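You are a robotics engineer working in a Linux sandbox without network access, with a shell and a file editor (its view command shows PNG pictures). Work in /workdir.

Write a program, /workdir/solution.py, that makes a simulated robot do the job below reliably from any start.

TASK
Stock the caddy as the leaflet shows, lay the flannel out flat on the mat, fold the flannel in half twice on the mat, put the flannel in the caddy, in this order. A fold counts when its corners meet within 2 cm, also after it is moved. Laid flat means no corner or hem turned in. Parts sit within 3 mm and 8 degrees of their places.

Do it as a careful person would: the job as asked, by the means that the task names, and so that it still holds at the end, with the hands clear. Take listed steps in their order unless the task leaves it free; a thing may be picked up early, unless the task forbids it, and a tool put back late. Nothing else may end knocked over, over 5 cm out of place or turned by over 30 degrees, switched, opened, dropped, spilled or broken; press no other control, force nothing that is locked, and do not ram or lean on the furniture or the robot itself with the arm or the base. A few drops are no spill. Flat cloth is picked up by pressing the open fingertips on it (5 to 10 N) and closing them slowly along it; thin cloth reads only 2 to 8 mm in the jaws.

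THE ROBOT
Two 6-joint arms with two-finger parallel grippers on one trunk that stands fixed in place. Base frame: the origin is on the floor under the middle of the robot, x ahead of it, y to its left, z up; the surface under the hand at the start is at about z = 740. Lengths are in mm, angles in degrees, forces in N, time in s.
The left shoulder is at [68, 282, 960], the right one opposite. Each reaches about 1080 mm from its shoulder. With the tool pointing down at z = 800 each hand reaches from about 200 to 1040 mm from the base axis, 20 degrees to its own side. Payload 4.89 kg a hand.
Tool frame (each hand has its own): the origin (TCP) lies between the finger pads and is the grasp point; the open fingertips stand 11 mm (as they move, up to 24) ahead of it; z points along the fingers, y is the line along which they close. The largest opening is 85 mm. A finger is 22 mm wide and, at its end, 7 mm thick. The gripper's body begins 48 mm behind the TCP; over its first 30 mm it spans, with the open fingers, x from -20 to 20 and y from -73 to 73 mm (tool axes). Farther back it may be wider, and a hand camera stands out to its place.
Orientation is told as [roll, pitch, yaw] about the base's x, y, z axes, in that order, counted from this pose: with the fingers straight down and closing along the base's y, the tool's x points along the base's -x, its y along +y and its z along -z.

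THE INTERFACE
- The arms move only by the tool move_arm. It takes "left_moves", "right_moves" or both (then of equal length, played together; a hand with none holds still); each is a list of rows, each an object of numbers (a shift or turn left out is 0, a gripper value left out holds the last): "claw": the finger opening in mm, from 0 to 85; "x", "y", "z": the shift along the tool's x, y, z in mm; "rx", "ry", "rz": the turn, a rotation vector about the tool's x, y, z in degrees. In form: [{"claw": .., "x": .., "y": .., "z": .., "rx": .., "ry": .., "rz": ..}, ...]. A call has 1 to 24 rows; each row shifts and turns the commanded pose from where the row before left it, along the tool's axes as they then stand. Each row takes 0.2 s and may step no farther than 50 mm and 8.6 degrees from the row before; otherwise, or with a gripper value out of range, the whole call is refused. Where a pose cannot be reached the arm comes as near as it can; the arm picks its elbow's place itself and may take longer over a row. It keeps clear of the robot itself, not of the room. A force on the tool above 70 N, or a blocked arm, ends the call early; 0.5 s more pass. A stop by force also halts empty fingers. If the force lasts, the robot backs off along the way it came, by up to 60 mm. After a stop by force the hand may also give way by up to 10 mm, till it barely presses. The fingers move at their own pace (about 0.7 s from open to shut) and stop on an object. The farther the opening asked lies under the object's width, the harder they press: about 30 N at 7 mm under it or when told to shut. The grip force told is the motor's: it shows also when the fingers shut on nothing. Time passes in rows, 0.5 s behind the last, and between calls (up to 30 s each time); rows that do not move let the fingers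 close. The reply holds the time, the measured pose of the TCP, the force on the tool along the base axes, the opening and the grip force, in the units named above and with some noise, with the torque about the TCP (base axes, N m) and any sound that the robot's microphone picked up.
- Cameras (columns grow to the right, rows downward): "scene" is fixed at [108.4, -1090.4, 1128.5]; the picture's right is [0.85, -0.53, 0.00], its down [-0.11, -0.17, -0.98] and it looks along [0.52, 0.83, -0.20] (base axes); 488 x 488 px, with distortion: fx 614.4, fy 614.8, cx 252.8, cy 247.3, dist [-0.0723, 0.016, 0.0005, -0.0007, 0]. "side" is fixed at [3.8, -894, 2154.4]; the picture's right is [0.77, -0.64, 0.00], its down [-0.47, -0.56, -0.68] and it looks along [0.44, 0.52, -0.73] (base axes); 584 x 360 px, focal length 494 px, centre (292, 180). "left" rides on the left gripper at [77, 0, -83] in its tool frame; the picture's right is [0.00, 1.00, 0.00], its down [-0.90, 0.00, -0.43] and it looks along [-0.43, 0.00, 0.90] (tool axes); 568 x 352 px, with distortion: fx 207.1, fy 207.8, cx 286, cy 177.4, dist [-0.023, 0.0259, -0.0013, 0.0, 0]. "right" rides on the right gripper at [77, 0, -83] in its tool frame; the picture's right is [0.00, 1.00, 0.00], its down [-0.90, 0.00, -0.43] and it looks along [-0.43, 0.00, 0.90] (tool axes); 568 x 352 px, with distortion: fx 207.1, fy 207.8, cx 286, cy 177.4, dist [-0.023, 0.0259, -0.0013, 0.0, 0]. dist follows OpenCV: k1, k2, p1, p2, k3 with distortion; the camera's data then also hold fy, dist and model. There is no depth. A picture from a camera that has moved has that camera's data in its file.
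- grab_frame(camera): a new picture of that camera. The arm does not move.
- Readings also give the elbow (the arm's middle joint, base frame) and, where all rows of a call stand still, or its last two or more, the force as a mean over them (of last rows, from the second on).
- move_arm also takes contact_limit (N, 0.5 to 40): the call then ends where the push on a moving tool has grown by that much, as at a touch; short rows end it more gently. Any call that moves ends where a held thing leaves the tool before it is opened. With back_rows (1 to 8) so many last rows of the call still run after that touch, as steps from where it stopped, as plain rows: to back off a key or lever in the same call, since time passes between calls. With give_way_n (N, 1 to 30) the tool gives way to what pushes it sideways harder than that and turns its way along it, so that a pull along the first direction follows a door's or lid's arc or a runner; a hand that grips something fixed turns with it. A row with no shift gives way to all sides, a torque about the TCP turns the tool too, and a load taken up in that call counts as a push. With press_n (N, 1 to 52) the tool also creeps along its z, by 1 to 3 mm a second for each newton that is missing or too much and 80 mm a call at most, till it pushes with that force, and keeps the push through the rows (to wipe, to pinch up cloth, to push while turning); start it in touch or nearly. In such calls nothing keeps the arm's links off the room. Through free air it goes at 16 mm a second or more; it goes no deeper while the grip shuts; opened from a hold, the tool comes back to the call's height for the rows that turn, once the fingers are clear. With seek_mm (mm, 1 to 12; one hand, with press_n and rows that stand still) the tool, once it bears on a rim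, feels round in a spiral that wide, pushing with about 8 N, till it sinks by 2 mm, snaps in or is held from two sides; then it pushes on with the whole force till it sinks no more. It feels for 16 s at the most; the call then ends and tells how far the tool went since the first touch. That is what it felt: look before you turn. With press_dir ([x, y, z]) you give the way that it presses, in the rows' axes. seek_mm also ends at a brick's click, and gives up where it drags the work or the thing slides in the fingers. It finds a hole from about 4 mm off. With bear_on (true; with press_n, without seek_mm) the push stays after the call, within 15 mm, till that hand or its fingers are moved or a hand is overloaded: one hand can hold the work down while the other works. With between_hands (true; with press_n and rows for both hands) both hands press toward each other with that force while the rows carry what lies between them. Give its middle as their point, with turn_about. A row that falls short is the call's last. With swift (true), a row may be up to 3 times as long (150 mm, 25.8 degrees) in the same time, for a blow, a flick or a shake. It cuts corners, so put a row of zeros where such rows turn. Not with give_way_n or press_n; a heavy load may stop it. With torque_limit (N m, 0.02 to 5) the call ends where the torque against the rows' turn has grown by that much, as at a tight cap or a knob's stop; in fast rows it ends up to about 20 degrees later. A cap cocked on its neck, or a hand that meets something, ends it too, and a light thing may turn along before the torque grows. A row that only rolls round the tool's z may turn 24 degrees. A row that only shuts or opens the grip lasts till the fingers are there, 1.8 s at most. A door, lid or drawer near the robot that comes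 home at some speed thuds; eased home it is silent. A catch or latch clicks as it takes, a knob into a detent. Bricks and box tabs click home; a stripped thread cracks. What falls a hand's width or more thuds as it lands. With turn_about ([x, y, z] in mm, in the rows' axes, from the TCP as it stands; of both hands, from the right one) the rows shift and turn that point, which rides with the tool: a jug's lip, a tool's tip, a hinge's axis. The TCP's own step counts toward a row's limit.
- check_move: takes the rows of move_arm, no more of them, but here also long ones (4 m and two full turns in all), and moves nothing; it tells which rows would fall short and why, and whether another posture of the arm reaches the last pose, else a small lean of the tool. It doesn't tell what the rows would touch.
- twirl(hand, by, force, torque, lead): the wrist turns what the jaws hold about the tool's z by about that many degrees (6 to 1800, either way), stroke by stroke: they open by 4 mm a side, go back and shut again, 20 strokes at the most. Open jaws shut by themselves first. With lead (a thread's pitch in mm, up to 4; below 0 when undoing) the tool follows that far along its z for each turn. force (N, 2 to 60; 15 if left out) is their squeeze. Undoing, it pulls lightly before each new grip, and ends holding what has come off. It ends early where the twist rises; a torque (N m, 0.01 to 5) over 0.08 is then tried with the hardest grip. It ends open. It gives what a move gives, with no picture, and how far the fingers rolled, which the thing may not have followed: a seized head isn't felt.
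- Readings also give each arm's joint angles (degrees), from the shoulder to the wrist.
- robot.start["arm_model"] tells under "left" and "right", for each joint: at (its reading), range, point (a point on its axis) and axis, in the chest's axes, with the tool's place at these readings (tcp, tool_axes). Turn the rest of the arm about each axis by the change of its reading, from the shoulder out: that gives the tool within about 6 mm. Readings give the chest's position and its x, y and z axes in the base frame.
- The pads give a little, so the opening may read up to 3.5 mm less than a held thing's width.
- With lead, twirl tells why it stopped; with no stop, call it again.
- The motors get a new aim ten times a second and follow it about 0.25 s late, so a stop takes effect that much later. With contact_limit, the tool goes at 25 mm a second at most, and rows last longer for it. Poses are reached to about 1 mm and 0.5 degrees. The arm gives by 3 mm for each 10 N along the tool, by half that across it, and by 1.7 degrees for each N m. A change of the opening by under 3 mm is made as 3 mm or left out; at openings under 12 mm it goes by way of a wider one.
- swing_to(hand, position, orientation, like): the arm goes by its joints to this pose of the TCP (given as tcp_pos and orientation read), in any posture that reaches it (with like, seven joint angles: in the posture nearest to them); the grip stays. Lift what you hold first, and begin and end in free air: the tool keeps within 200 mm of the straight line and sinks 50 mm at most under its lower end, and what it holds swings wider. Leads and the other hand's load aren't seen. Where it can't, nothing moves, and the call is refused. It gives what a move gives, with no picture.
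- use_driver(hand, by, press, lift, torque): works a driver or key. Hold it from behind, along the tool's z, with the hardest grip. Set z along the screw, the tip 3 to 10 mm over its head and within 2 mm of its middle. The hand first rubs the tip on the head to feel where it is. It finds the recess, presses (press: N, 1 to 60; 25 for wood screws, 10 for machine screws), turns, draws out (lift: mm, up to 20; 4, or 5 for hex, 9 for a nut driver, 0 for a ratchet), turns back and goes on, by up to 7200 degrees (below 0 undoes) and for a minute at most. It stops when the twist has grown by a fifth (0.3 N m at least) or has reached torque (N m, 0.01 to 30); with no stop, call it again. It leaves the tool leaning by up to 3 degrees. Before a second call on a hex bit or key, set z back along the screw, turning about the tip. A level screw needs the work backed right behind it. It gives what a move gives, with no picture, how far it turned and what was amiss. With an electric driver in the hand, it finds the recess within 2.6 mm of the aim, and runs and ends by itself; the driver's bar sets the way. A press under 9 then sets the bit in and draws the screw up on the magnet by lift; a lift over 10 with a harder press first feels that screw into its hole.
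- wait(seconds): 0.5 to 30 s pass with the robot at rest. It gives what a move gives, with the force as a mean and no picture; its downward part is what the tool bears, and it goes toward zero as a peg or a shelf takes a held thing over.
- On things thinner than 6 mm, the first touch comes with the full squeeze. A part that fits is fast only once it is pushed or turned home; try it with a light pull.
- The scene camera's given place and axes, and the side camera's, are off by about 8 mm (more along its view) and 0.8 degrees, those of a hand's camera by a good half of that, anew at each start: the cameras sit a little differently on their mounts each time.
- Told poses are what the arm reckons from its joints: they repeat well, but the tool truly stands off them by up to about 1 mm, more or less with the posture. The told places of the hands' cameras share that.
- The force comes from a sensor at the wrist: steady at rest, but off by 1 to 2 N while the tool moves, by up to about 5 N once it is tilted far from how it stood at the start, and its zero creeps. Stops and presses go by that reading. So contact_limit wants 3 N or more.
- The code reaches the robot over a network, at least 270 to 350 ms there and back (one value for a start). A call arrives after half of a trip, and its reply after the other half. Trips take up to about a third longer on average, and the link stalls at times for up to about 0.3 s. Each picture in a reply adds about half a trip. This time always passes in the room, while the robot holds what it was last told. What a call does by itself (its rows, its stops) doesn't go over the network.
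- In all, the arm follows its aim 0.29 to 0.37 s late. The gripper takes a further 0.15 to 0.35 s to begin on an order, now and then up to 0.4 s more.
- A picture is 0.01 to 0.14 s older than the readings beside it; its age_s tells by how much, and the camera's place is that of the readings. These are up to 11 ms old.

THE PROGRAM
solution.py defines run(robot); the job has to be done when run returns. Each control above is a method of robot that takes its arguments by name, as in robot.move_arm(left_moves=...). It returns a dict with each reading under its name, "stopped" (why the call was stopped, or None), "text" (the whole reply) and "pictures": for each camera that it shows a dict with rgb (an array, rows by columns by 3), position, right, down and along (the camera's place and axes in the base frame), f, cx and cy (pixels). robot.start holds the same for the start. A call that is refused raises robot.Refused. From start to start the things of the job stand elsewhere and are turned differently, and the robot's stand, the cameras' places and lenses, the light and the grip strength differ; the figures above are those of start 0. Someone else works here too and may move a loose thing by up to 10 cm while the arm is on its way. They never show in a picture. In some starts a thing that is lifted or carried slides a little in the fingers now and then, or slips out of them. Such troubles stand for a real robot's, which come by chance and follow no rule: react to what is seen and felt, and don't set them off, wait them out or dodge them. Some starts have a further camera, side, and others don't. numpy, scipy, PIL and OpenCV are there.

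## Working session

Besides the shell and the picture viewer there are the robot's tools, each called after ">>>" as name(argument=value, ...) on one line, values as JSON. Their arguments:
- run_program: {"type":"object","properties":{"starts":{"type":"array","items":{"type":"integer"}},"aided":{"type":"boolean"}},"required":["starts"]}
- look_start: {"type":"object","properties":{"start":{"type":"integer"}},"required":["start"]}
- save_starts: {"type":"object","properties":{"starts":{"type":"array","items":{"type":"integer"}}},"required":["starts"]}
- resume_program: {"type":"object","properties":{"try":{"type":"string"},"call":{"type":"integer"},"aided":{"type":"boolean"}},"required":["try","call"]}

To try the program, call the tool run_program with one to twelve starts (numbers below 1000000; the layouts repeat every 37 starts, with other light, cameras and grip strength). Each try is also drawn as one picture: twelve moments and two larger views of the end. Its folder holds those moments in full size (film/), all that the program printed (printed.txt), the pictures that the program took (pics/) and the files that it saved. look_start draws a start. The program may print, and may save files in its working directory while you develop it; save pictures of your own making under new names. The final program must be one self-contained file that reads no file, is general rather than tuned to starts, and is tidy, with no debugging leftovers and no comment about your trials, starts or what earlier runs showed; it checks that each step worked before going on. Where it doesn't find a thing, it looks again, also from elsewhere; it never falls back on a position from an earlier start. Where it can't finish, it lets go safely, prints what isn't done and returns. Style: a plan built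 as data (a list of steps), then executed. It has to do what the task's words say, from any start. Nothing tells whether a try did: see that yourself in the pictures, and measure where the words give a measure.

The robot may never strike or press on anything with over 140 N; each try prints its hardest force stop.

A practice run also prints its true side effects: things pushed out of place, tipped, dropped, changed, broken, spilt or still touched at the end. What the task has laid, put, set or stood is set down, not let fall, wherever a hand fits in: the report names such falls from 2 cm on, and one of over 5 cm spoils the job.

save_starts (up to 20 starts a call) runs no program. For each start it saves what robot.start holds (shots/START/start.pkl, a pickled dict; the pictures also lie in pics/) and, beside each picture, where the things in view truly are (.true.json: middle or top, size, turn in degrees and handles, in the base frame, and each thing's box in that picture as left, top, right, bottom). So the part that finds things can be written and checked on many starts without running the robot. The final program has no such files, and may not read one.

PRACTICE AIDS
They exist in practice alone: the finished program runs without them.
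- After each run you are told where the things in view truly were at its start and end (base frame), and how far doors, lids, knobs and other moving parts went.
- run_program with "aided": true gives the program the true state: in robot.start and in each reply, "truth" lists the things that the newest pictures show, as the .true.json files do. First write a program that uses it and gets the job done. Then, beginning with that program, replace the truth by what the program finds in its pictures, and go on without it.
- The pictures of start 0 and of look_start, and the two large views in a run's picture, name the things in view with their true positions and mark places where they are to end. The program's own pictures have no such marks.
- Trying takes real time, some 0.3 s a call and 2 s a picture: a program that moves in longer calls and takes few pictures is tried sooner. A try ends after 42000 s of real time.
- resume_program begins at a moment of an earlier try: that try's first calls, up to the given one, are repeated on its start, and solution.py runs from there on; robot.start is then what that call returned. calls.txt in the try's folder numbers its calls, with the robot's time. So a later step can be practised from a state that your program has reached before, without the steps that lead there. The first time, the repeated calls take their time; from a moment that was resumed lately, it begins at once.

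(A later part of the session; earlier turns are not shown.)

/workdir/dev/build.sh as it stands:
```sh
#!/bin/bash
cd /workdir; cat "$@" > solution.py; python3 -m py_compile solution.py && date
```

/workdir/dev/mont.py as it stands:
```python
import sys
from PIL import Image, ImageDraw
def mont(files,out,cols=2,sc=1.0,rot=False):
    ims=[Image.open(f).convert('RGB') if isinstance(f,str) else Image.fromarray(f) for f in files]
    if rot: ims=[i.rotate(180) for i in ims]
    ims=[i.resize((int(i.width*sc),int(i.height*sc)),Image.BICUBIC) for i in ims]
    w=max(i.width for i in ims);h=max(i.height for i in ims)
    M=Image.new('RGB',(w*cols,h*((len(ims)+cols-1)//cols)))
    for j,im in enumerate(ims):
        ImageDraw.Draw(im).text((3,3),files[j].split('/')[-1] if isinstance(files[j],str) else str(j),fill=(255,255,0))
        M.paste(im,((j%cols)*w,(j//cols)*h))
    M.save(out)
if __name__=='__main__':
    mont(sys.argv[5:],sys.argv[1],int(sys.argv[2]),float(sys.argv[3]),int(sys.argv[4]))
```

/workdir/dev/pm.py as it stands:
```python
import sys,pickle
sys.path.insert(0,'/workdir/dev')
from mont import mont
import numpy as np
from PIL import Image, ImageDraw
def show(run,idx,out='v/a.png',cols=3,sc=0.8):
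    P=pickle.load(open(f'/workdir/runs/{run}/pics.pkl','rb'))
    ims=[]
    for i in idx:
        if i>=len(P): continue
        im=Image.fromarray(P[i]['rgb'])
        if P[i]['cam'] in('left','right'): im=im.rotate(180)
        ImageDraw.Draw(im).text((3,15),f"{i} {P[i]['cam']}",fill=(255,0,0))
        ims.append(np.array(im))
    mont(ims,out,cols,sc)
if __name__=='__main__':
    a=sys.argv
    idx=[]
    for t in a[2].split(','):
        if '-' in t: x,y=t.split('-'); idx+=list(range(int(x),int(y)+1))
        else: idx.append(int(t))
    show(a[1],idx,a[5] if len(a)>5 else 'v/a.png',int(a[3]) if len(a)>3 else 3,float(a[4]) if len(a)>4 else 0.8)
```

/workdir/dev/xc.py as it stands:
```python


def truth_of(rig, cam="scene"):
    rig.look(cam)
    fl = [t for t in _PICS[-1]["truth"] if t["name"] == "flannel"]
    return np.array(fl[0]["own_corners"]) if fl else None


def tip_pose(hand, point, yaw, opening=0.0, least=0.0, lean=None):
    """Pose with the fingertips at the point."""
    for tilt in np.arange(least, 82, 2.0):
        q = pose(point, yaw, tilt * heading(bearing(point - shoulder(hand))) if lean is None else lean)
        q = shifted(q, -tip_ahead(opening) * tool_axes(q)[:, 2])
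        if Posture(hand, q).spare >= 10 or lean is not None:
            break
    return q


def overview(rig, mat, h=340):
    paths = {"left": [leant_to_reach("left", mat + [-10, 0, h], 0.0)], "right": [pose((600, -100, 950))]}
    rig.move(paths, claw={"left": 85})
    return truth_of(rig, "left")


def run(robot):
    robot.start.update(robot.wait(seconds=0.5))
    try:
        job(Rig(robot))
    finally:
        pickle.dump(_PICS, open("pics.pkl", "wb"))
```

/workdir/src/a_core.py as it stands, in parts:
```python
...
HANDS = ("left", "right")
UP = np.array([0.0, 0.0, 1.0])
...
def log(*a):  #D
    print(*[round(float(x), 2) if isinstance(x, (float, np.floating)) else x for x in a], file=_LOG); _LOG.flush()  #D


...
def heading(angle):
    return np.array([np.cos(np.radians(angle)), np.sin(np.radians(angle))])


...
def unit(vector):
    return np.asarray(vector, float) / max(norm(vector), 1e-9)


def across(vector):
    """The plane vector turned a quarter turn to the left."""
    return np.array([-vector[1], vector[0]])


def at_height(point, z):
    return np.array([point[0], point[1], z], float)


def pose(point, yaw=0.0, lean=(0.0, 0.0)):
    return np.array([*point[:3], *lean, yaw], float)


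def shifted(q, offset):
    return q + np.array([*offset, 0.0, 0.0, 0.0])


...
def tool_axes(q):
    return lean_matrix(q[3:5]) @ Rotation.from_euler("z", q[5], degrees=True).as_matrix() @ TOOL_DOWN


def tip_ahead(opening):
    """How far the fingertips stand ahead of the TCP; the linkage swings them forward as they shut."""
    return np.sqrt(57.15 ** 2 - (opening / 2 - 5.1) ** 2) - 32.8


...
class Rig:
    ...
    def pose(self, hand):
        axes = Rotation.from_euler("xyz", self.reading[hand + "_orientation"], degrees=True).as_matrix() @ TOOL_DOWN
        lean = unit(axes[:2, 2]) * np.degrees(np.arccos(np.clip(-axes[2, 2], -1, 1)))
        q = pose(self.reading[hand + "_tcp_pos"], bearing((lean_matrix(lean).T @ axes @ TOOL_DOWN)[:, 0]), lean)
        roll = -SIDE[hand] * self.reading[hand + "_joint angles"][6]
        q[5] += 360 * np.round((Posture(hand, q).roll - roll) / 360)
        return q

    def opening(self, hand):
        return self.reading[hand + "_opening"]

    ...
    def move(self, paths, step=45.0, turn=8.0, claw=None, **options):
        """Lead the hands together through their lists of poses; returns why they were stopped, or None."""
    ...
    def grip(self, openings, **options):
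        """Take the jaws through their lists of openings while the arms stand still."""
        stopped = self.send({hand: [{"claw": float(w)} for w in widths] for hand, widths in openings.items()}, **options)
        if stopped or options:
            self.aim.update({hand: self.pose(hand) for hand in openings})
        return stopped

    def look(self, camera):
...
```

View /workdir/v/a.png

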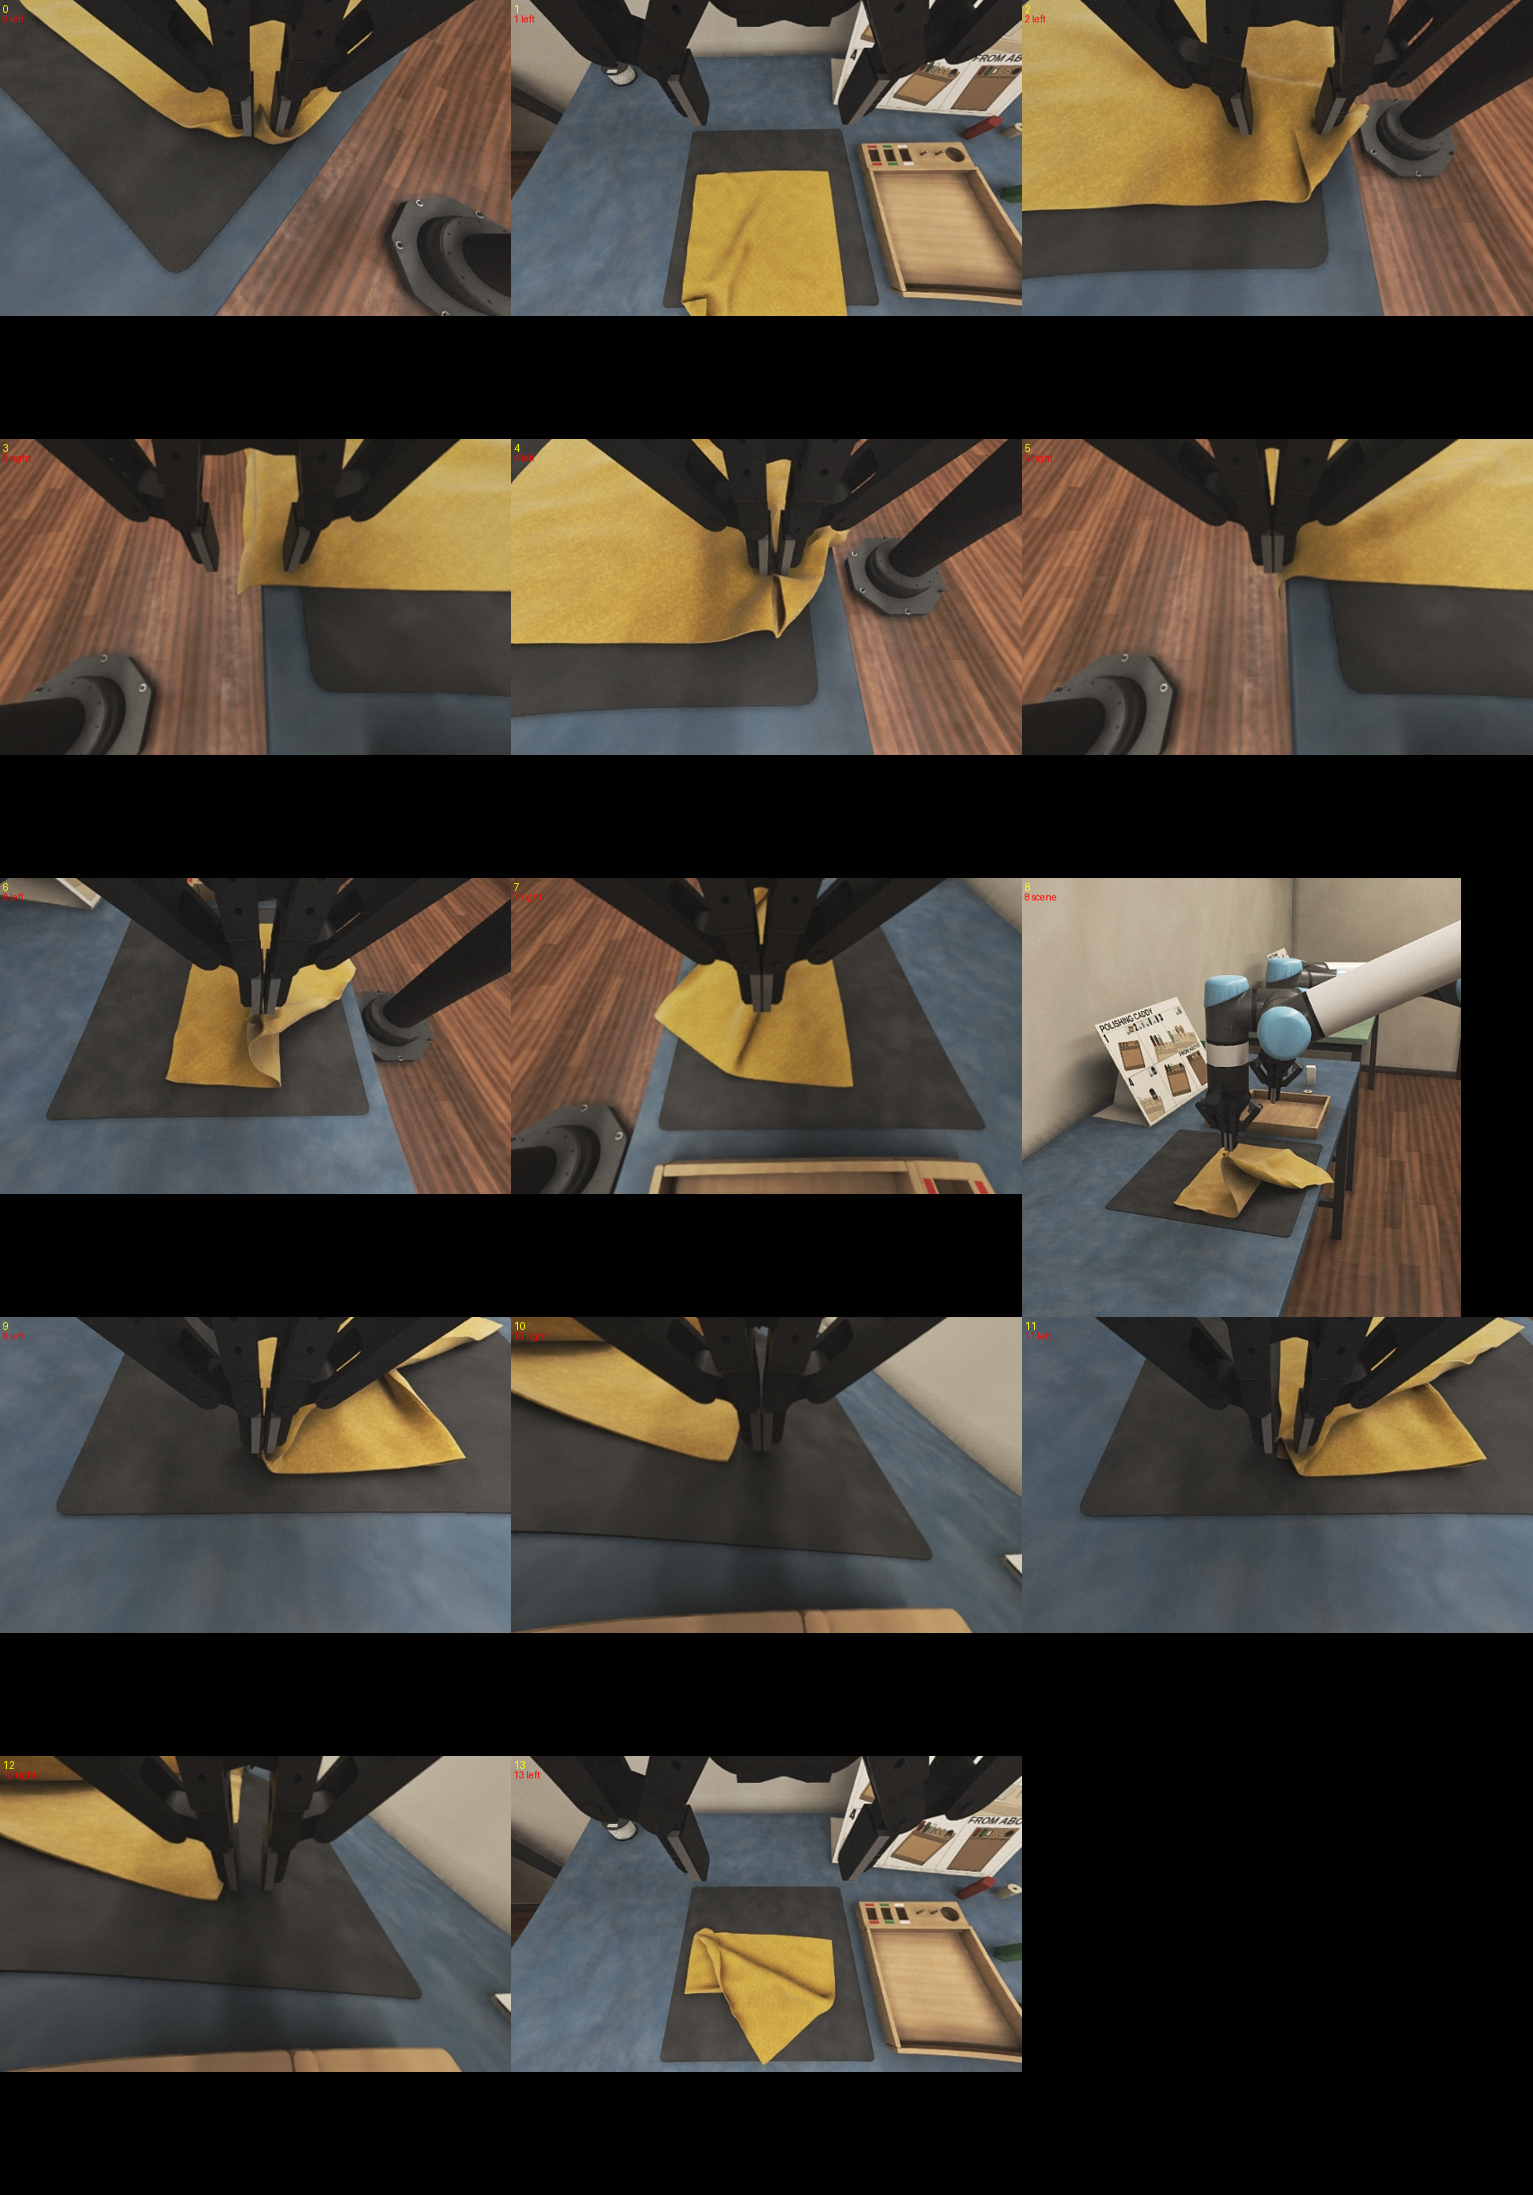

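```bash
cd /workdir && cat >> dev/xc.py <<'EOF'


def pinch(rig, spots, W, level=742, force=7):
    """spots: hand -> (xy, yaw)"""
    qs = {h: tip_pose(h, at_height(p, level + 7), yaw, W) for h, (p, yaw) in spots.items()}
    rig.move({h: [shifted(q, 70 * UP), q] for h, q in qs.items()}, claw={h: W for h in qs})
    opts = {}
    if len(qs) == 1:
        opts["press_dir"] = [float(x) for x in -tool_axes(list(qs.values())[0])[2]]
    rig.grip({h: [W] * 3 + [W / 2, 0, 0] for h in qs}, press_n=force, **opts)
    for h in qs: rig.look(h)


def tips(rig, hand):
    q = rig.pose(hand)
    return q[:3] + tip_ahead(rig.opening(hand)) * tool_axes(q)[:, 2]


def closeup(rig, hand, p, yaw):
    rig.move({hand: [tip_pose(hand, at_height(p[:2] + 30 * heading(yaw), 800), yaw, 85)]}, claw={hand: 85})
    return truth_of(rig, hand)


def named(cs):
    return cs[np.argmin(cs @ [1, 1, 0])], cs[np.argmin(cs @ [1, -1, 0])], cs[np.argmax(cs @ [1, -1, 0])], cs[np.argmax(cs @ [1, 1, 0])]
EOF
cat > dev/exp2.py <<'EOF'


def job(rig):
    mat = np.array([833., 305, 742])
    rig.grip({"left": [40], "right": [40]})
    rig.move({"left": [shifted(rig.aim["left"], (-20, 20, 60))], "right": [shifted(rig.aim["right"], (-20, -20, 80))]})
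    nr, nl, fr, fl = named(overview(rig, mat))
    closeup(rig, "left", nl, -45.0)
    # far right: straddle, pull 35, plain release
    p = fr[:2] + 18 * heading(135)
    pinch(rig, {"left": (p, -45.0)}, 50)
    rig.move({"left": [tip_pose("left", at_height(p + [10, 0], 760), -45.0), tip_pose("left", at_height(p + [35, 0], 747), -45.0)]}, step=20)
    rig.grip({"left": [50]})
    rig.move({"left": [shifted(rig.aim["left"], 40 * UP)]})
    nr, nl, fr, fl = named(closeup(rig, "left", p + [35, 0], -45.0))
    # far left: pinch along the diagonal, pull, plain release
    p = fl[:2] + 14 * heading(-135)
    pinch(rig, {"left": (p, -45.0)}, 40)
    rig.move({"left": [tip_pose("left", at_height(p + [10, 0], 760), -45.0), tip_pose("left", at_height(p + [40, 5], 747), -45.0)]}, step=20)
    rig.grip({"left": [40]})
    rig.move({"left": [shifted(rig.aim["left"], 40 * UP)]})
    nr, nl, fr, fl = named(closeup(rig, "left", p + [40, 5], -45.0))
    nr, nl, fr, fl = named(overview(rig, mat))
    # near left: straddle on the rumpled corner, pull out, plain release
    p = nl[:2] + 10 * heading(-45)
    pinch(rig, {"left": (p, -45.0)}, 50)
    goal = fl[:2] - 300 * unit(across(fr[:2] - fl[:2])) + 15 * heading(-45)
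    log("goal", goal)
    rig.move({"left": [tip_pose("left", at_height(p, 765), -45.0), tip_pose("left", at_height(goal, 748), -45.0)]}, step=20)
    rig.grip({"left": [50]})
    rig.move({"left": [shifted(rig.aim["left"], 40 * UP)]})
    closeup(rig, "left", goal, -45.0)
    overview(rig, mat)
EOF
dev/build.sh src/a_core.py src/c_see.py dev/xc.py dev/exp2.py
```

```text
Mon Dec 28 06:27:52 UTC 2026
```

>>> resume_program(try="007_start1", call=51, aided=true)

```text
start 1: the program ran to its end; ended at 182 s after 35 calls; force stops 0; side effects: none; picture: runs/009_start1/film.png
truly, at the start (base frame, mm): red compound stick middle [997.0, -211.0, 771.0], turned 40.0 degrees; green compound stick middle [843.0, -218.0, 771.0], turned 55.0 degrees; white compound stick middle [751.0, -326.0, 771.0], turned 105.0 degrees; felt drum middle [999.0, -302.0, 754.0], turned 20.0 degrees; felt drum middle [736.0, -191.0, 754.0], turned 3.0 degrees; polish pot middle [859.0, -400.0, 764.0], turned 156.0 degrees; flannel middle [847.0, 331.0, 765.0], its own corners [[851.0, 435.0, 763.0], [825.0, 343.0, 743.0], [818.0, 210.0, 743.0], [904.0, 341.0, 743.0]], 18% lying open; mat top [833.0, 305.0, 742.0], turned -90.0 degrees; caddy top [781.0, -40.0, 746.0], turned -90.0 degrees
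truly, at the end (base frame, mm): red compound stick middle [997.0, -211.0, 771.0], turned 40.0 degrees; green compound stick middle [843.0, -218.0, 771.0], turned 55.0 degrees; white compound stick middle [751.0, -326.0, 771.0], turned 105.0 degrees; felt drum middle [999.0, -302.0, 754.0], turned 20.0 degrees; felt drum middle [736.0, -191.0, 754.0], turned 3.0 degrees; polish pot middle [859.0, -400.0, 764.0], turned 156.0 degrees; flannel middle [831.0, 290.0, 745.0], its own corners [[681.0, 135.0, 743.0], [686.0, 431.0, 759.0], [972.0, 441.0, 754.0], [987.0, 136.0, 746.0]], 91% lying open; mat top [833.0, 305.0, 742.0], turned -90.0 degrees; caddy top [781.0, -40.0, 746.0], turned -90.0 degrees; polishing caddy middle [813.0, -40.0, 764.0], turned -90.0 degrees
```

```bash
cd /workdir; cut -c1-200 runs/009_start1/log.txt | grep -v "n [0-9]*   [LR]"; python3 dev/pm.py 009_start1 0-13 3 0.8
```

```text
   ASTRAY left [ 823.  305. 1082.    0.   -0.    0.] ["left joints allow a turn about the tool's z of: [170.0, -170.0]", "right joints allow a turn about the tool's z of: [150.0, -190.0]"]
   pic 0 left [[631, 133, 741], [649, 428, 768], [936, 442, 752], [943, 132, 746]] 768.0 0.98
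   pic 1 left [[631, 133, 741], [649, 428, 768], [936, 442, 752], [943, 132, 746]] 768.0 0.98
   t 128.7 w 50 n 6 {'press_n': 7, 'press_dir': [-0.0, -0.0, 1.0]}  L [930.3 144.8 767.3   0.4   0.1 -44.7] F[-1.1  0.9  6.5] o3.1 g5.1
   pic 2 left [[645, 121, 743], [654, 428, 767], [944, 429, 752], [940, 135, 761]] 767.0 0.93
   ASTRAY left [962.1 145.7 810.9   7.7  -2.3 -45. ] ["left joints allow a turn about the tool's z of: [130.0, -210.0]"]
   pic 3 left [[680, 101, 743], [663, 406, 767], [947, 425, 752], [975, 128, 756]] 767.0 0.91
   t 147.8 w 55 n 6 {'press_n': 7, 'press_dir': [-0.0, -0.0, 1.0]}  L [936.5 413.  767.1  -0.1  -0.5 -44.8] F[-4.5 -1.9  6.9] o3.7 g4.7
   pic 4 left [[680, 102, 743], [668, 407, 766], [939, 409, 754], [979, 129, 746]] 766.0 0.92
   pic 5 left [[685, 128, 743], [709, 429, 765], [986, 426, 755], [984, 133, 747]] 765.0 0.91
   ASTRAY left [ 823.  305. 1082.    0.   -0.    0.] ["left joints allow a turn about the tool's z of: [170.0, -170.0]", "right joints allow a turn about the tool's z of: [150.0, -190.0]"]
   pic 6 left [[685, 128, 743], [709, 429, 765], [986, 426, 755], [984, 133, 747]] 765.0 0.91
   t 169.7 w 69 n 6 {'press_n': 7, 'press_dir': [-0.0, -0.0, 1.0]}  L [715.7 422.2 768.   -0.4  -0.2 -45.1] F[-3.7 -2.7  6.8] o5.9 g5.7
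   pic 7 left [[681, 136, 744], [710, 425, 762], [987, 432, 755], [984, 133, 747]] 765.0 0.88
goal [696.6 417.4]
   pic 8 left [[681, 135, 743], [686, 431, 759], [972, 441, 754], [987, 136, 746]] 760.0 0.91
   pic 9 left [[681, 135, 743], [686, 431, 759], [972, 441, 754], [987, 136, 746]] 760.0 0.91
```

View /workdir/v/a.png

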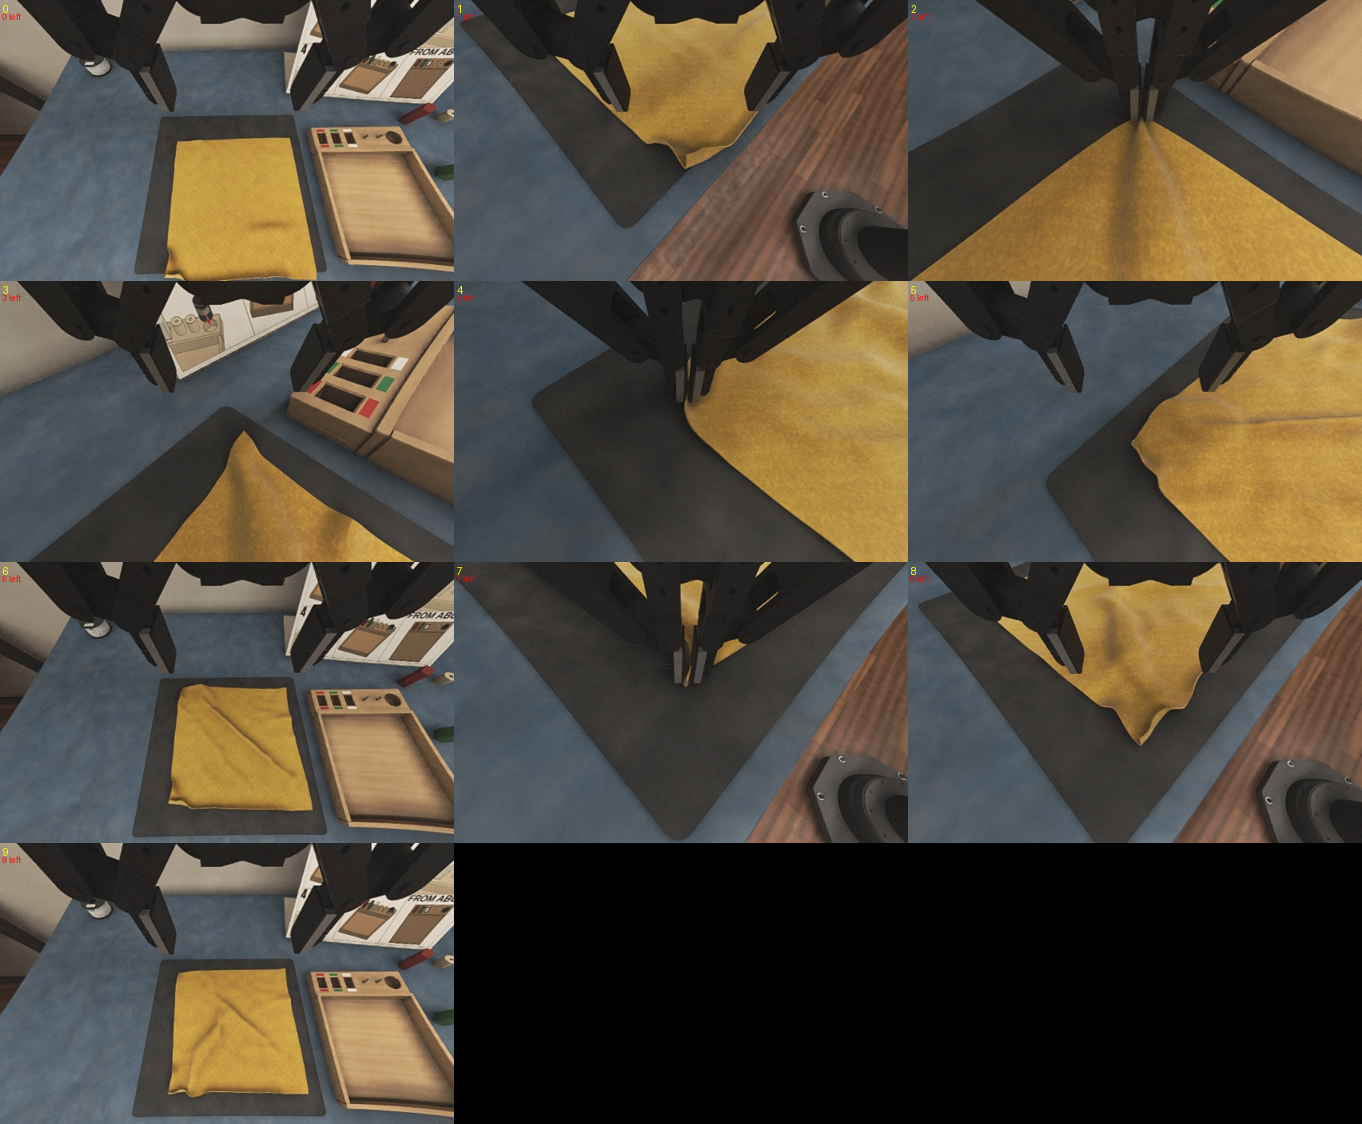

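```bash
cd /workdir && cat >> dev/xc.py <<'EOF'


def carry(rig, ways, **kw):
    """ways: list of (right point, right yaw, left point, left yaw)"""
    return rig.move({"right": [tip_pose("right", np.array(w[0], float), w[1]) for w in ways],
                     "left": [tip_pose("left", np.array(w[2], float), w[3]) for w in ways]}, **kw)


def let_go(rig, W, hands=HANDS):
    rig.grip({h: [W] for h in hands})
    rig.move({h: [shifted(rig.aim[h], -60 * tool_axes(rig.aim[h])[:, 2])] for h in hands})
EOF
cat > dev/exp2.py <<'EOF'


def job(rig):
    mat = np.array([833., 305, 742])
    rig.grip({"left": [40], "right": [40]})
    rig.move({"left": [shifted(rig.aim["left"], (-20, 20, 60))], "right": [shifted(rig.aim["right"], (-20, -20, 80))]})
    nr, nl, fr, fl = named(truth_of(rig, "left"))
    pr, pl = nr[:2] + 19 * heading(45), nl[:2] + 12 * heading(-45)
    pinch(rig, {"right": (pr, 45.0), "left": (pl, -45.0)}, 50)
    span = pl[1] - pr[1]
    y = 165
    def at(x, z, s=0): return ([x, y, 742 + z], 45.0, [x, y + span + s, 742 + z], -45.0)
    carry(rig, [at(690, 120), at(780, 315)], step=40)
    rig.robot.wait(seconds=1.0)
    truth_of(rig)
    carry(rig, [at(780, 315), at(823, 313), at(866, 310), at(900, 305), at(900, 258), at(890, 215), at(800, 110)], step=50, turn=8.5)
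    truth_of(rig, "right")
    carry(rig, [at(720, 35), at(675, 5)], step=40)
    let_go(rig, 50)
    nr, nl, fr, fl = named(overview(rig, mat))
    closeup(rig, "left", nl, -45.0)
    # fold 1
    pr, pl = nr[:2] + 19 * heading(45), nl[:2] + 13 * heading(-45)
    rig.move({"right": [tip_pose("right", at_height(pr, 830), 45.0)], "left": [tip_pose("left", at_height(pl, 830), -135.0)]})
    pinch(rig, {"right": (pr, 45.0), "left": (pl, -135.0)}, 50)
    tr, tl = fr[:2] + [-10, 13], fl[:2] + [-10, -13]
    def on(f, z): return (at_height(pr + f * (tr - pr), 742 + z), 45 + 70 * f, at_height(pl + f * (tl - pl), 742 + z), -135 + 70 * f)
    carry(rig, [on(0.05, 40), on(0.25, 100), on(0.5, 125), on(0.75, 95), on(0.95, 35), on(1.0, 16)], step=30)
    rig.look("left"), rig.look("right")
    let_go(rig, 50)
    nr, nl, fr, fl = named(overview(rig, mat))
    closeup(rig, "left", tl, -135.0)
    closeup(rig, "left", tr, -45.0)
EOF
dev/build.sh src/a_core.py src/c_see.py dev/xc.py dev/exp2.py
```

```text
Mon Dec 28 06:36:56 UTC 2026
```

>>> resume_program(try="007_start1", call=51, aided=true)

```text
start 1: the program ran to its end; ended at 178 s after 36 calls; force stops 0; side effects: none; picture: runs/010_start1/film.png
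truly, at the start (base frame, mm): red compound stick middle [997.0, -211.0, 771.0], turned 40.0 degrees; green compound stick middle [843.0, -218.0, 771.0], turned 55.0 degrees; white compound stick middle [751.0, -326.0, 771.0], turned 105.0 degrees; felt drum middle [999.0, -302.0, 754.0], turned 20.0 degrees; felt drum middle [736.0, -191.0, 754.0], turned 3.0 degrees; polish pot middle [859.0, -400.0, 764.0], turned 156.0 degrees; flannel middle [847.0, 331.0, 765.0], its own corners [[851.0, 435.0, 763.0], [825.0, 343.0, 743.0], [818.0, 210.0, 743.0], [904.0, 341.0, 743.0]], 18% lying open; mat top [833.0, 305.0, 742.0], turned -90.0 degrees; caddy top [781.0, -40.0, 746.0], turned -90.0 degrees
truly, at the end (base frame, mm): red compound stick middle [997.0, -211.0, 771.0], turned 40.0 degrees; green compound stick middle [843.0, -218.0, 771.0], turned 55.0 degrees; white compound stick middle [751.0, -326.0, 771.0], turned 105.0 degrees; felt drum middle [999.0, -302.0, 754.0], turned 20.0 degrees; felt drum middle [736.0, -191.0, 754.0], turned 3.0 degrees; polish pot middle [859.0, -400.0, 764.0], turned 156.0 degrees; flannel middle [885.0, 308.0, 750.0], its own corners [[915.0, 154.0, 763.0], [907.0, 449.0, 761.0], [935.0, 444.0, 746.0], [943.0, 163.0, 746.0]], 38% lying open; mat top [833.0, 305.0, 742.0], turned -90.0 degrees; caddy top [781.0, -40.0, 746.0], turned -90.0 degrees; polishing caddy middle [813.0, -40.0, 764.0], turned -90.0 degrees; caddy leaflet middle [1171.0, -107.0, 873.0], turned -98.0 degrees
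```

```bash
cd /workdir; cut -c1-220 runs/010_start1/log.txt | grep -v ASTRAY; python3 dev/pm.py 010_start1 1-15 3 0.8
```

```text
   t 109.5 w 17 n 1   L [666.5 404.6 769.9   0.5  -0.5 -49.8] F[ 0.   0.7 -0.8] o40.3 g0.1 R [667.1 132.9 770.3   0.    0.6  50.5] F[ 0.4 -0.2 -0.1] o40.0 g0.1
   t 110.9 w 6 n 2   L [648.  427.9 827.9   0.4   0.5 -50.3] F[ 0.1  0.7 -0.9] o40.3 g0.0 R [648.  108.4 848.8   0.2   0.2  50. ] F[-0.1 -0.2  0. ] o40.0 g0.1
   pic 0 left [[631, 133, 741], [651, 429, 767], [937, 441, 752], [944, 132, 746]] 767.0 0.98
   t 113.0 w 4 n 3   R [645.7 144.  769.3  -0.2  -0.5  44.6] F[0.5 0.3 0.8] o49.9 g0.1 L [660.1 423.1 769.   -0.3   0.7 -45.1] F[-0.2  0.7 -0.5] o50.5 g0.1
   t 121.2 w 55 n 6 {'press_n': 7}  R [645.6 144.7 767.1   0.4   0.1  44.6] F[-1.9  0.5  8.3] o5.9 g4.9 L [659.1 421.6 768.4  -0.5   0.5 -45.3] F[-3.2 -3.3  6.9] o7.8 g14.7
   pic 1 right [[632, 135, 760], [653, 427, 758], [925, 446, 751], [931, 133, 746]] 760.0 0.88
   pic 2 left [[632, 135, 760], [653, 427, 758], [925, 446, 751], [931, 133, 746]] 760.0 0.88
   t 125.6 w 34 n 10   R [ 775.8  160.5 1074.2   13.6   11.2   45.2] F[ 0.5  0.6 -0.6] o2.5 g30.1 L [ 780.   439.5 1078.6    0.     0.   -44.9] F[-0.4 -0.8 -0.8] o2.5 g29.6
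   pic 3 scene [[765, 151, 1061], [770, 449, 1065], [774, 453, 791], [804, 149, 785]] 1068.0 0.13
   t 130.8 w 27 n 9   R [796.9 162.6 875.7   7.9   6.1  45. ] F[0.6 1.9 0.1] o2.5 g29.7 L [800.5 440.8 873.2   0.3   0.  -44.8] F[ 0.5 -1.2 -0.4] o2.5 g29.5
   pic 4 right [[785, 152, 865], [790, 450, 860], [931, 442, 752], [975, 142, 746]] 866.0 0.49
   t 133.3 w 25 n 5   R [674.9 165.6 772.1   0.2   0.4  45. ] F[0.5 2.6 0.4] o2.5 g29.9 L [676.7 440.6 771.8   0.8   0.  -45. ] F[ 5.2 -3.2  6.2] o2.5 g29.9
   t 136.4 w 28 n 1   L [676.2 440.4 772.6   1.2  -0.2 -45.1] F[0.1 0.6 0. ] o50.5 g0.0 R [675.3 164.8 771.6   0.    0.   45. ] F[-0.1  0.3  0.3] o50.5 g0.0
   t 137.8 w 4 n 2   L [675.  440.6 828.2   0.1  -0.1 -45. ] F[-0.3  0.7 -1. ] o50.5 g0.0 R [675.  164.7 831.2   0.    0.   45. ] F[0.4 0.1 0. ] o50.5 g0.1
   t 140.5 w 4 n 8   L [ 823.7  305.5 1078.9   -0.1    0.     0. ] F[-0.2  0.5 -0.7] o85.2 g0.0 R [599.5 -99.7 950.9   0.1  -0.2  -0. ] F[0.2 0.1 0.4] o50.5 g0.0
   pic 5 left [[656, 160, 762], [670, 451, 757], [931, 442, 753], [960, 162, 746]] 775.0 0.78
   t 143.7 w 4 n 8   L [691.6 431.4 808.4  -0.1  -0.  -44.8] F[ 0.6  1.2 -0.3] o85.2 g0.1
   pic 6 left [[656, 160, 762], [670, 451, 757], [931, 442, 753], [960, 162, 746]] 775.0 0.78
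   t 147.7 w 5 n 12   R [669.4 173.6 853.9   0.1  -0.   44.8] F[ 0.1 -0.3  0. ] o50.5 g0.1 L [ 679.5  443.5  851.5    0.1    0.1 -134.8] F[ 0.2  0.4 -1. ] o85.2 g0.1
   t 149.3 w 4 n 3   R [669.9 173.4 770.    0.1  -0.1  44.8] F[-0.2  0.1 -0.1] o50.5 g0.0 L [ 680.1  443.1  767.2    0.1    0.1 -134.7] F[-0.1  0.4 -0.2] o50.5 g0.2
   t 153.5 w 36 n 6 {'press_n': 7}  R [671.6 172.4 766.8   0.5  -0.1  44.9] F[ 1.9 -2.1  6.9] o2.5 g29.6 L [ 681.3  441.7  767.3    0.6    0.  -134.9] F[ 2.2 -3.9  7.1] o3.1 g30.5
   pic 7 right [[656, 158, 765], [683, 445, 764], [932, 441, 753], [945, 163, 746]] 773.0 0.78
   pic 8 left [[656, 158, 765], [683, 445, 764], [932, 441, 753], [945, 163, 746]] 773.0 0.78
   t 159.0 w 48 n 16   R [933.5 166.4 768.3  37.8  25.4 114.9] F[ 0.9 -1.3 -0.8] o2.5 g29.9 L [919.1 430.7 775.2  -0.4   0.  -65. ] F[ 0.   1.  -0.4] o3.1 g30.2
   pic 9 left [[945, 149, 764], [918, 432, 772], [934, 441, 751], [945, 165, 745]] 773.0 0.37
   pic 10 right [[945, 149, 764], [918, 432, 772], [934, 441, 751], [945, 165, 745]] 773.0 0.37
   t 161.7 w 13 n 1   L [919.1 430.8 775.4  -0.4   0.  -65. ] F[ 0.1  1.  -0.1] o49.6 g0.0 R [933.7 166.1 770.3  38.   25.5 114.9] F[ 0.8 -0.9  2.4] o51.1 g0.0
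   t 164.0 w 7 n 2   L [919.5 430.6 835.4  -0.4   0.  -65. ] F[-0.1  0.6 -1. ] o49.6 g0.1 R [897.7 142.7 810.2  37.9  25.5 114.9] F[ 1.3 -1.8 -1. ] o49.6 g0.1
   t 168.2 w 5 n 16   L [ 823.4  303.5 1082.     0.     0.5   -0.1] F[ 0.3  0.7 -1.1] o85.2 g0.0 R [599.8 -99.9 949.9   0.2   0.1   0.3] F[ 0.6 -0.1 -0.2] o49.6 g0.1
   pic 11 left [[915, 154, 763], [907, 449, 761], [935, 444, 746], [943, 163, 746]] 771.0 0.38
   t 173.1 w 8 n 17   L [ 899.8  407.3  810.2   -0.2    0.4 -135.1] F[-0.1  0.8 -0.8] o85.2 g0.1
   pic 12 left [[915, 154, 763], [907, 449, 761], [935, 444, 746], [943, 163, 746]] 771.0 0.38
   t 176.9 w 6 n 12   L [969.2 153.6 808.6   9.3  -2.7 -45.2] F[ 0.4  0.8 -1.3] o85.2 g0.0
   pic 13 left [[915, 154, 763], [907, 449, 761], [935, 444, 746], [943, 163, 746]] 771.0 0.38
```

View /workdir/v/a.png

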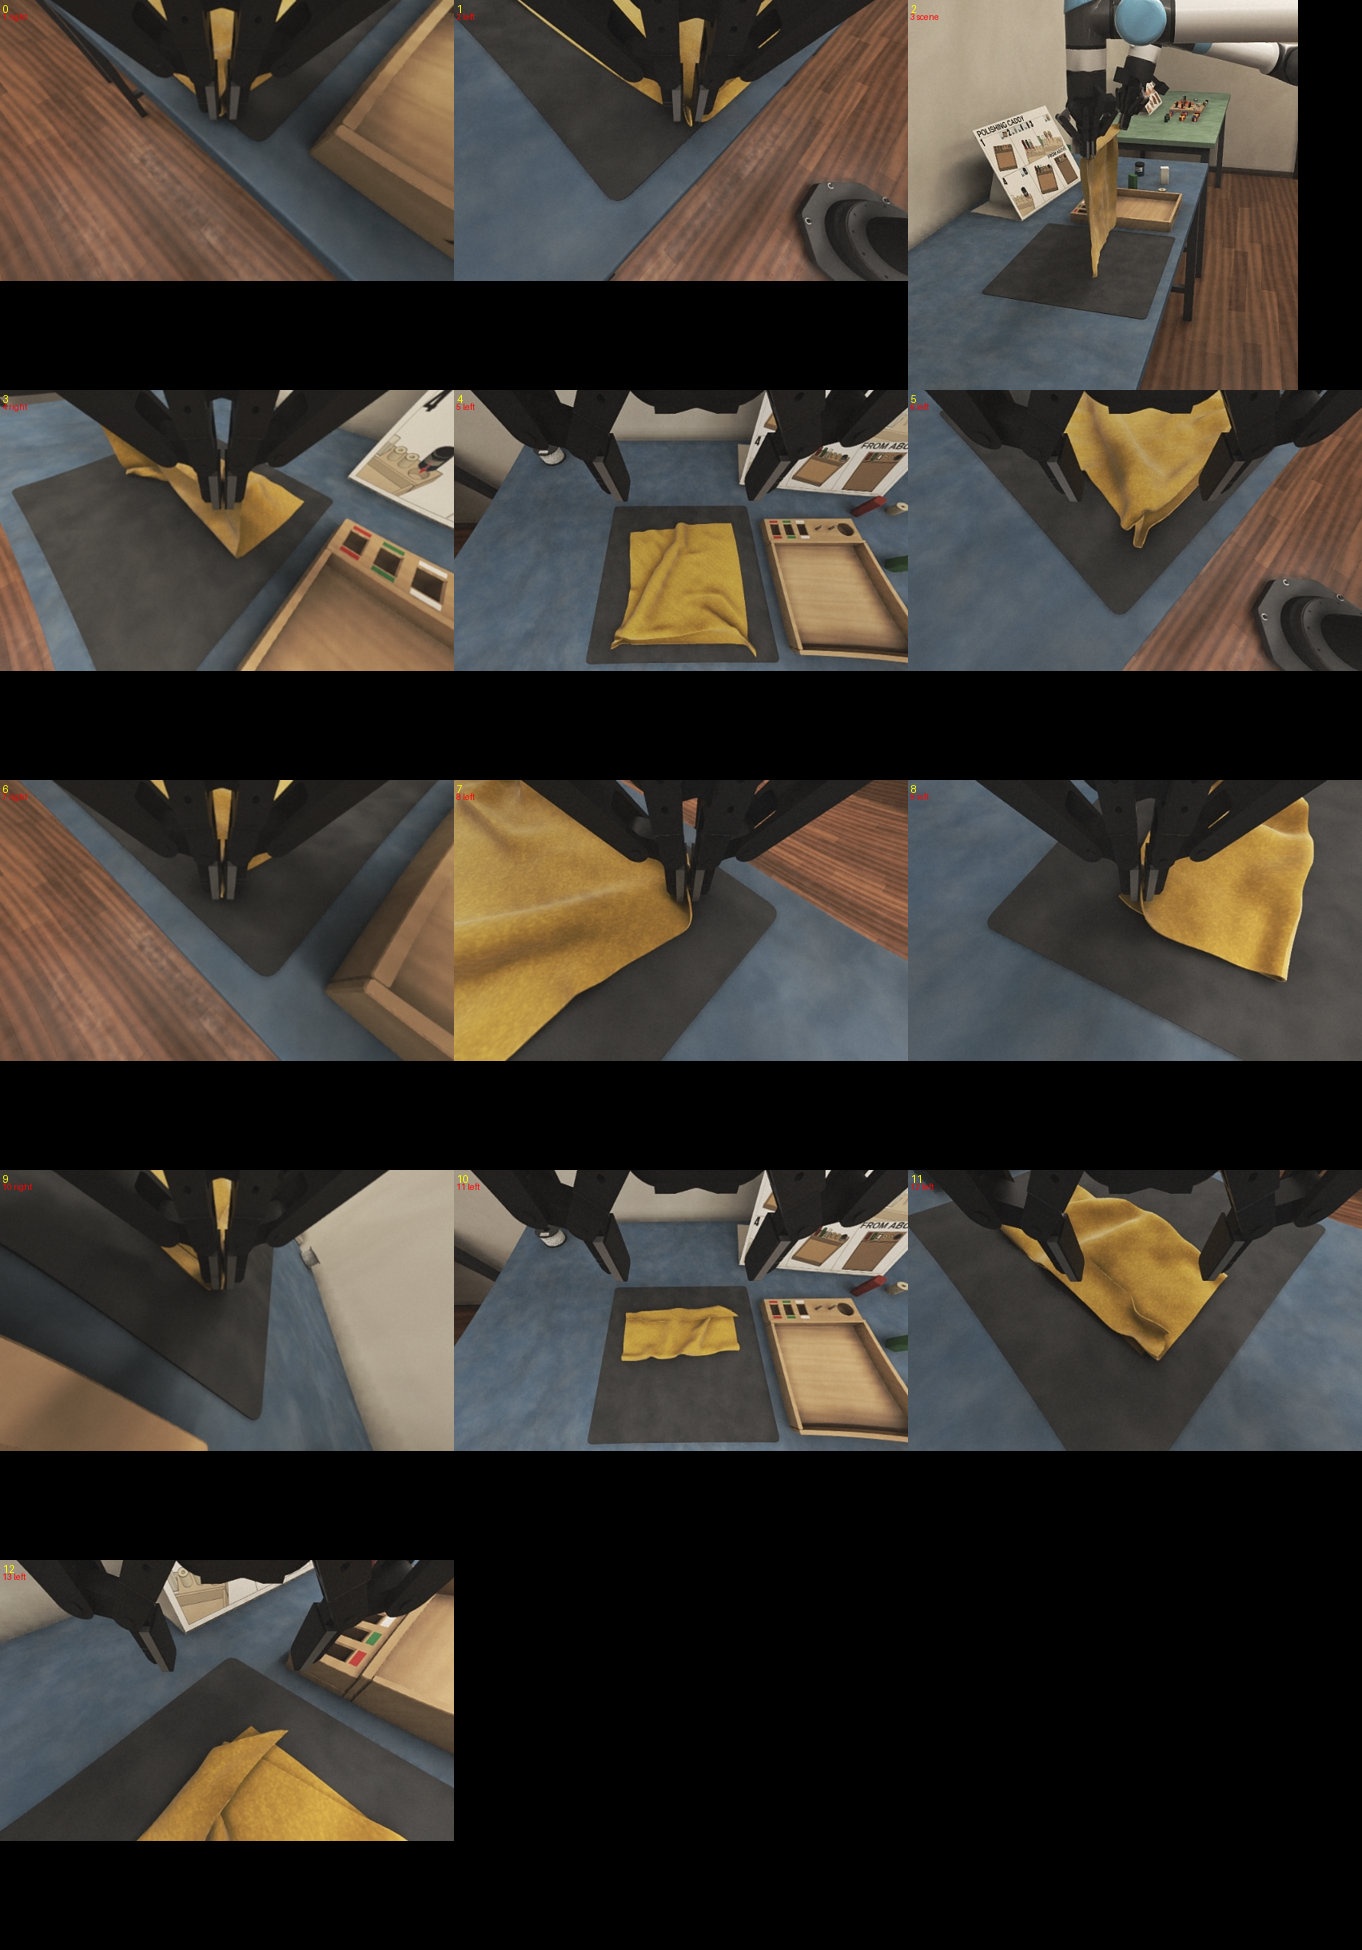

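```bash
cd /workdir && cat > dev/exp2.py <<'EOF'


def job(rig):
    mat = np.array([833., 305, 742])
    rig.grip({"left": [40], "right": [40]})
    rig.move({"left": [shifted(rig.aim["left"], (-20, 20, 60))], "right": [shifted(rig.aim["right"], (-20, -20, 80)), pose((600, -100, 950))]} if 0 else
             {"left": [shifted(rig.aim["left"], (-20, 20, 60))], "right": [shifted(rig.aim["right"], (-20, -20, 80))]})
    rig.move({"right": [pose((600, -100, 950))]})
    nr, nl, fr, fl = named(truth_of(rig, "left"))
    # closing along y (yaw 0 or 180); far right corner, camera on the far side impossible -> use left hem near far-left with yaw -180
    for g, W in ((9, 24), (14, 26), (20, 32)):
        nr, nl, fr, fl = named(truth_of(rig, "left"))
        # far hem at far-right corner, closing along x, camera on the right side (yaw 90)
        p = fr[:2] + [-g + W / 2, 9]
        log("g", g, "corner", fr, "p", p)
        pinch(rig, {"left": (p, 90.0)}, W)
        rig.move({"left": [shifted(rig.aim["left"], (-4, 0, 25))]})
        truth_of(rig, "left")
        rig.move({"left": [tip_pose("left", at_height(p + [2, 0], 747), 90.0)]})
        rig.grip({"left": [30]})
        rig.move({"left": [shifted(rig.aim["left"], (0, 15, 35))]})
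        truth_of(rig, "left")
    # (d) on the left hem, both fingers on the cloth, then un-pinch under press
    p = (fl[:2] + nl[:2]) / 2 + [0, -6]
    pinch(rig, {"left": (p, -90.0)}, 28)
    rig.move({"left": [shifted(rig.aim["left"], (0, 0, 30))]})
    rig.robot.wait(seconds=10)
    truth_of(rig, "left")
    rig.move({"left": [tip_pose("left", at_height(p, 746), -90.0)]})
    rig.grip({"left": [0, 0, 0, 34, 34]}, press_n=5)
    truth_of(rig, "left")
    rig.move({"left": [shifted(rig.aim["left"], (0, -15, 35))]})
    truth_of(rig, "left")
    overview(rig, mat)
EOF
dev/build.sh src/a_core.py src/c_see.py dev/xc.py dev/exp2.py
```

```text
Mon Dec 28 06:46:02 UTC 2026
```

>>> resume_program(try="007_start1", call=51, aided=true)

```text
start 1: the program ran to its end; ended at 194 s after 49 calls; force stops 0; side effects: none; picture: runs/011_start1/film.png
truly, at the start (base frame, mm): red compound stick middle [997.0, -211.0, 771.0], turned 40.0 degrees; green compound stick middle [843.0, -218.0, 771.0], turned 55.0 degrees; white compound stick middle [751.0, -326.0, 771.0], turned 105.0 degrees; felt drum middle [999.0, -302.0, 754.0], turned 20.0 degrees; felt drum middle [736.0, -191.0, 754.0], turned 3.0 degrees; polish pot middle [859.0, -400.0, 764.0], turned 156.0 degrees; flannel middle [847.0, 331.0, 765.0], its own corners [[851.0, 435.0, 763.0], [825.0, 343.0, 743.0], [818.0, 210.0, 743.0], [904.0, 341.0, 743.0]], 18% lying open; mat top [833.0, 305.0, 742.0], turned -90.0 degrees; caddy top [781.0, -40.0, 746.0], turned -90.0 degrees
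truly, at the end (base frame, mm): red compound stick middle [997.0, -211.0, 771.0], turned 40.0 degrees; green compound stick middle [843.0, -218.0, 771.0], turned 55.0 degrees; white compound stick middle [751.0, -326.0, 771.0], turned 105.0 degrees; felt drum middle [999.0, -302.0, 754.0], turned 20.0 degrees; felt drum middle [736.0, -191.0, 754.0], turned 3.0 degrees; polish pot middle [859.0, -400.0, 764.0], turned 156.0 degrees; flannel middle [801.0, 272.0, 744.0], its own corners [[653.0, 112.0, 743.0], [665.0, 419.0, 766.0], [951.0, 423.0, 752.0], [953.0, 132.0, 754.0]], 95% lying open; mat top [833.0, 305.0, 742.0], turned -90.0 degrees; caddy top [781.0, -40.0, 746.0], turned -90.0 degrees; polishing caddy middle [813.0, -40.0, 764.0], turned -90.0 degrees
```

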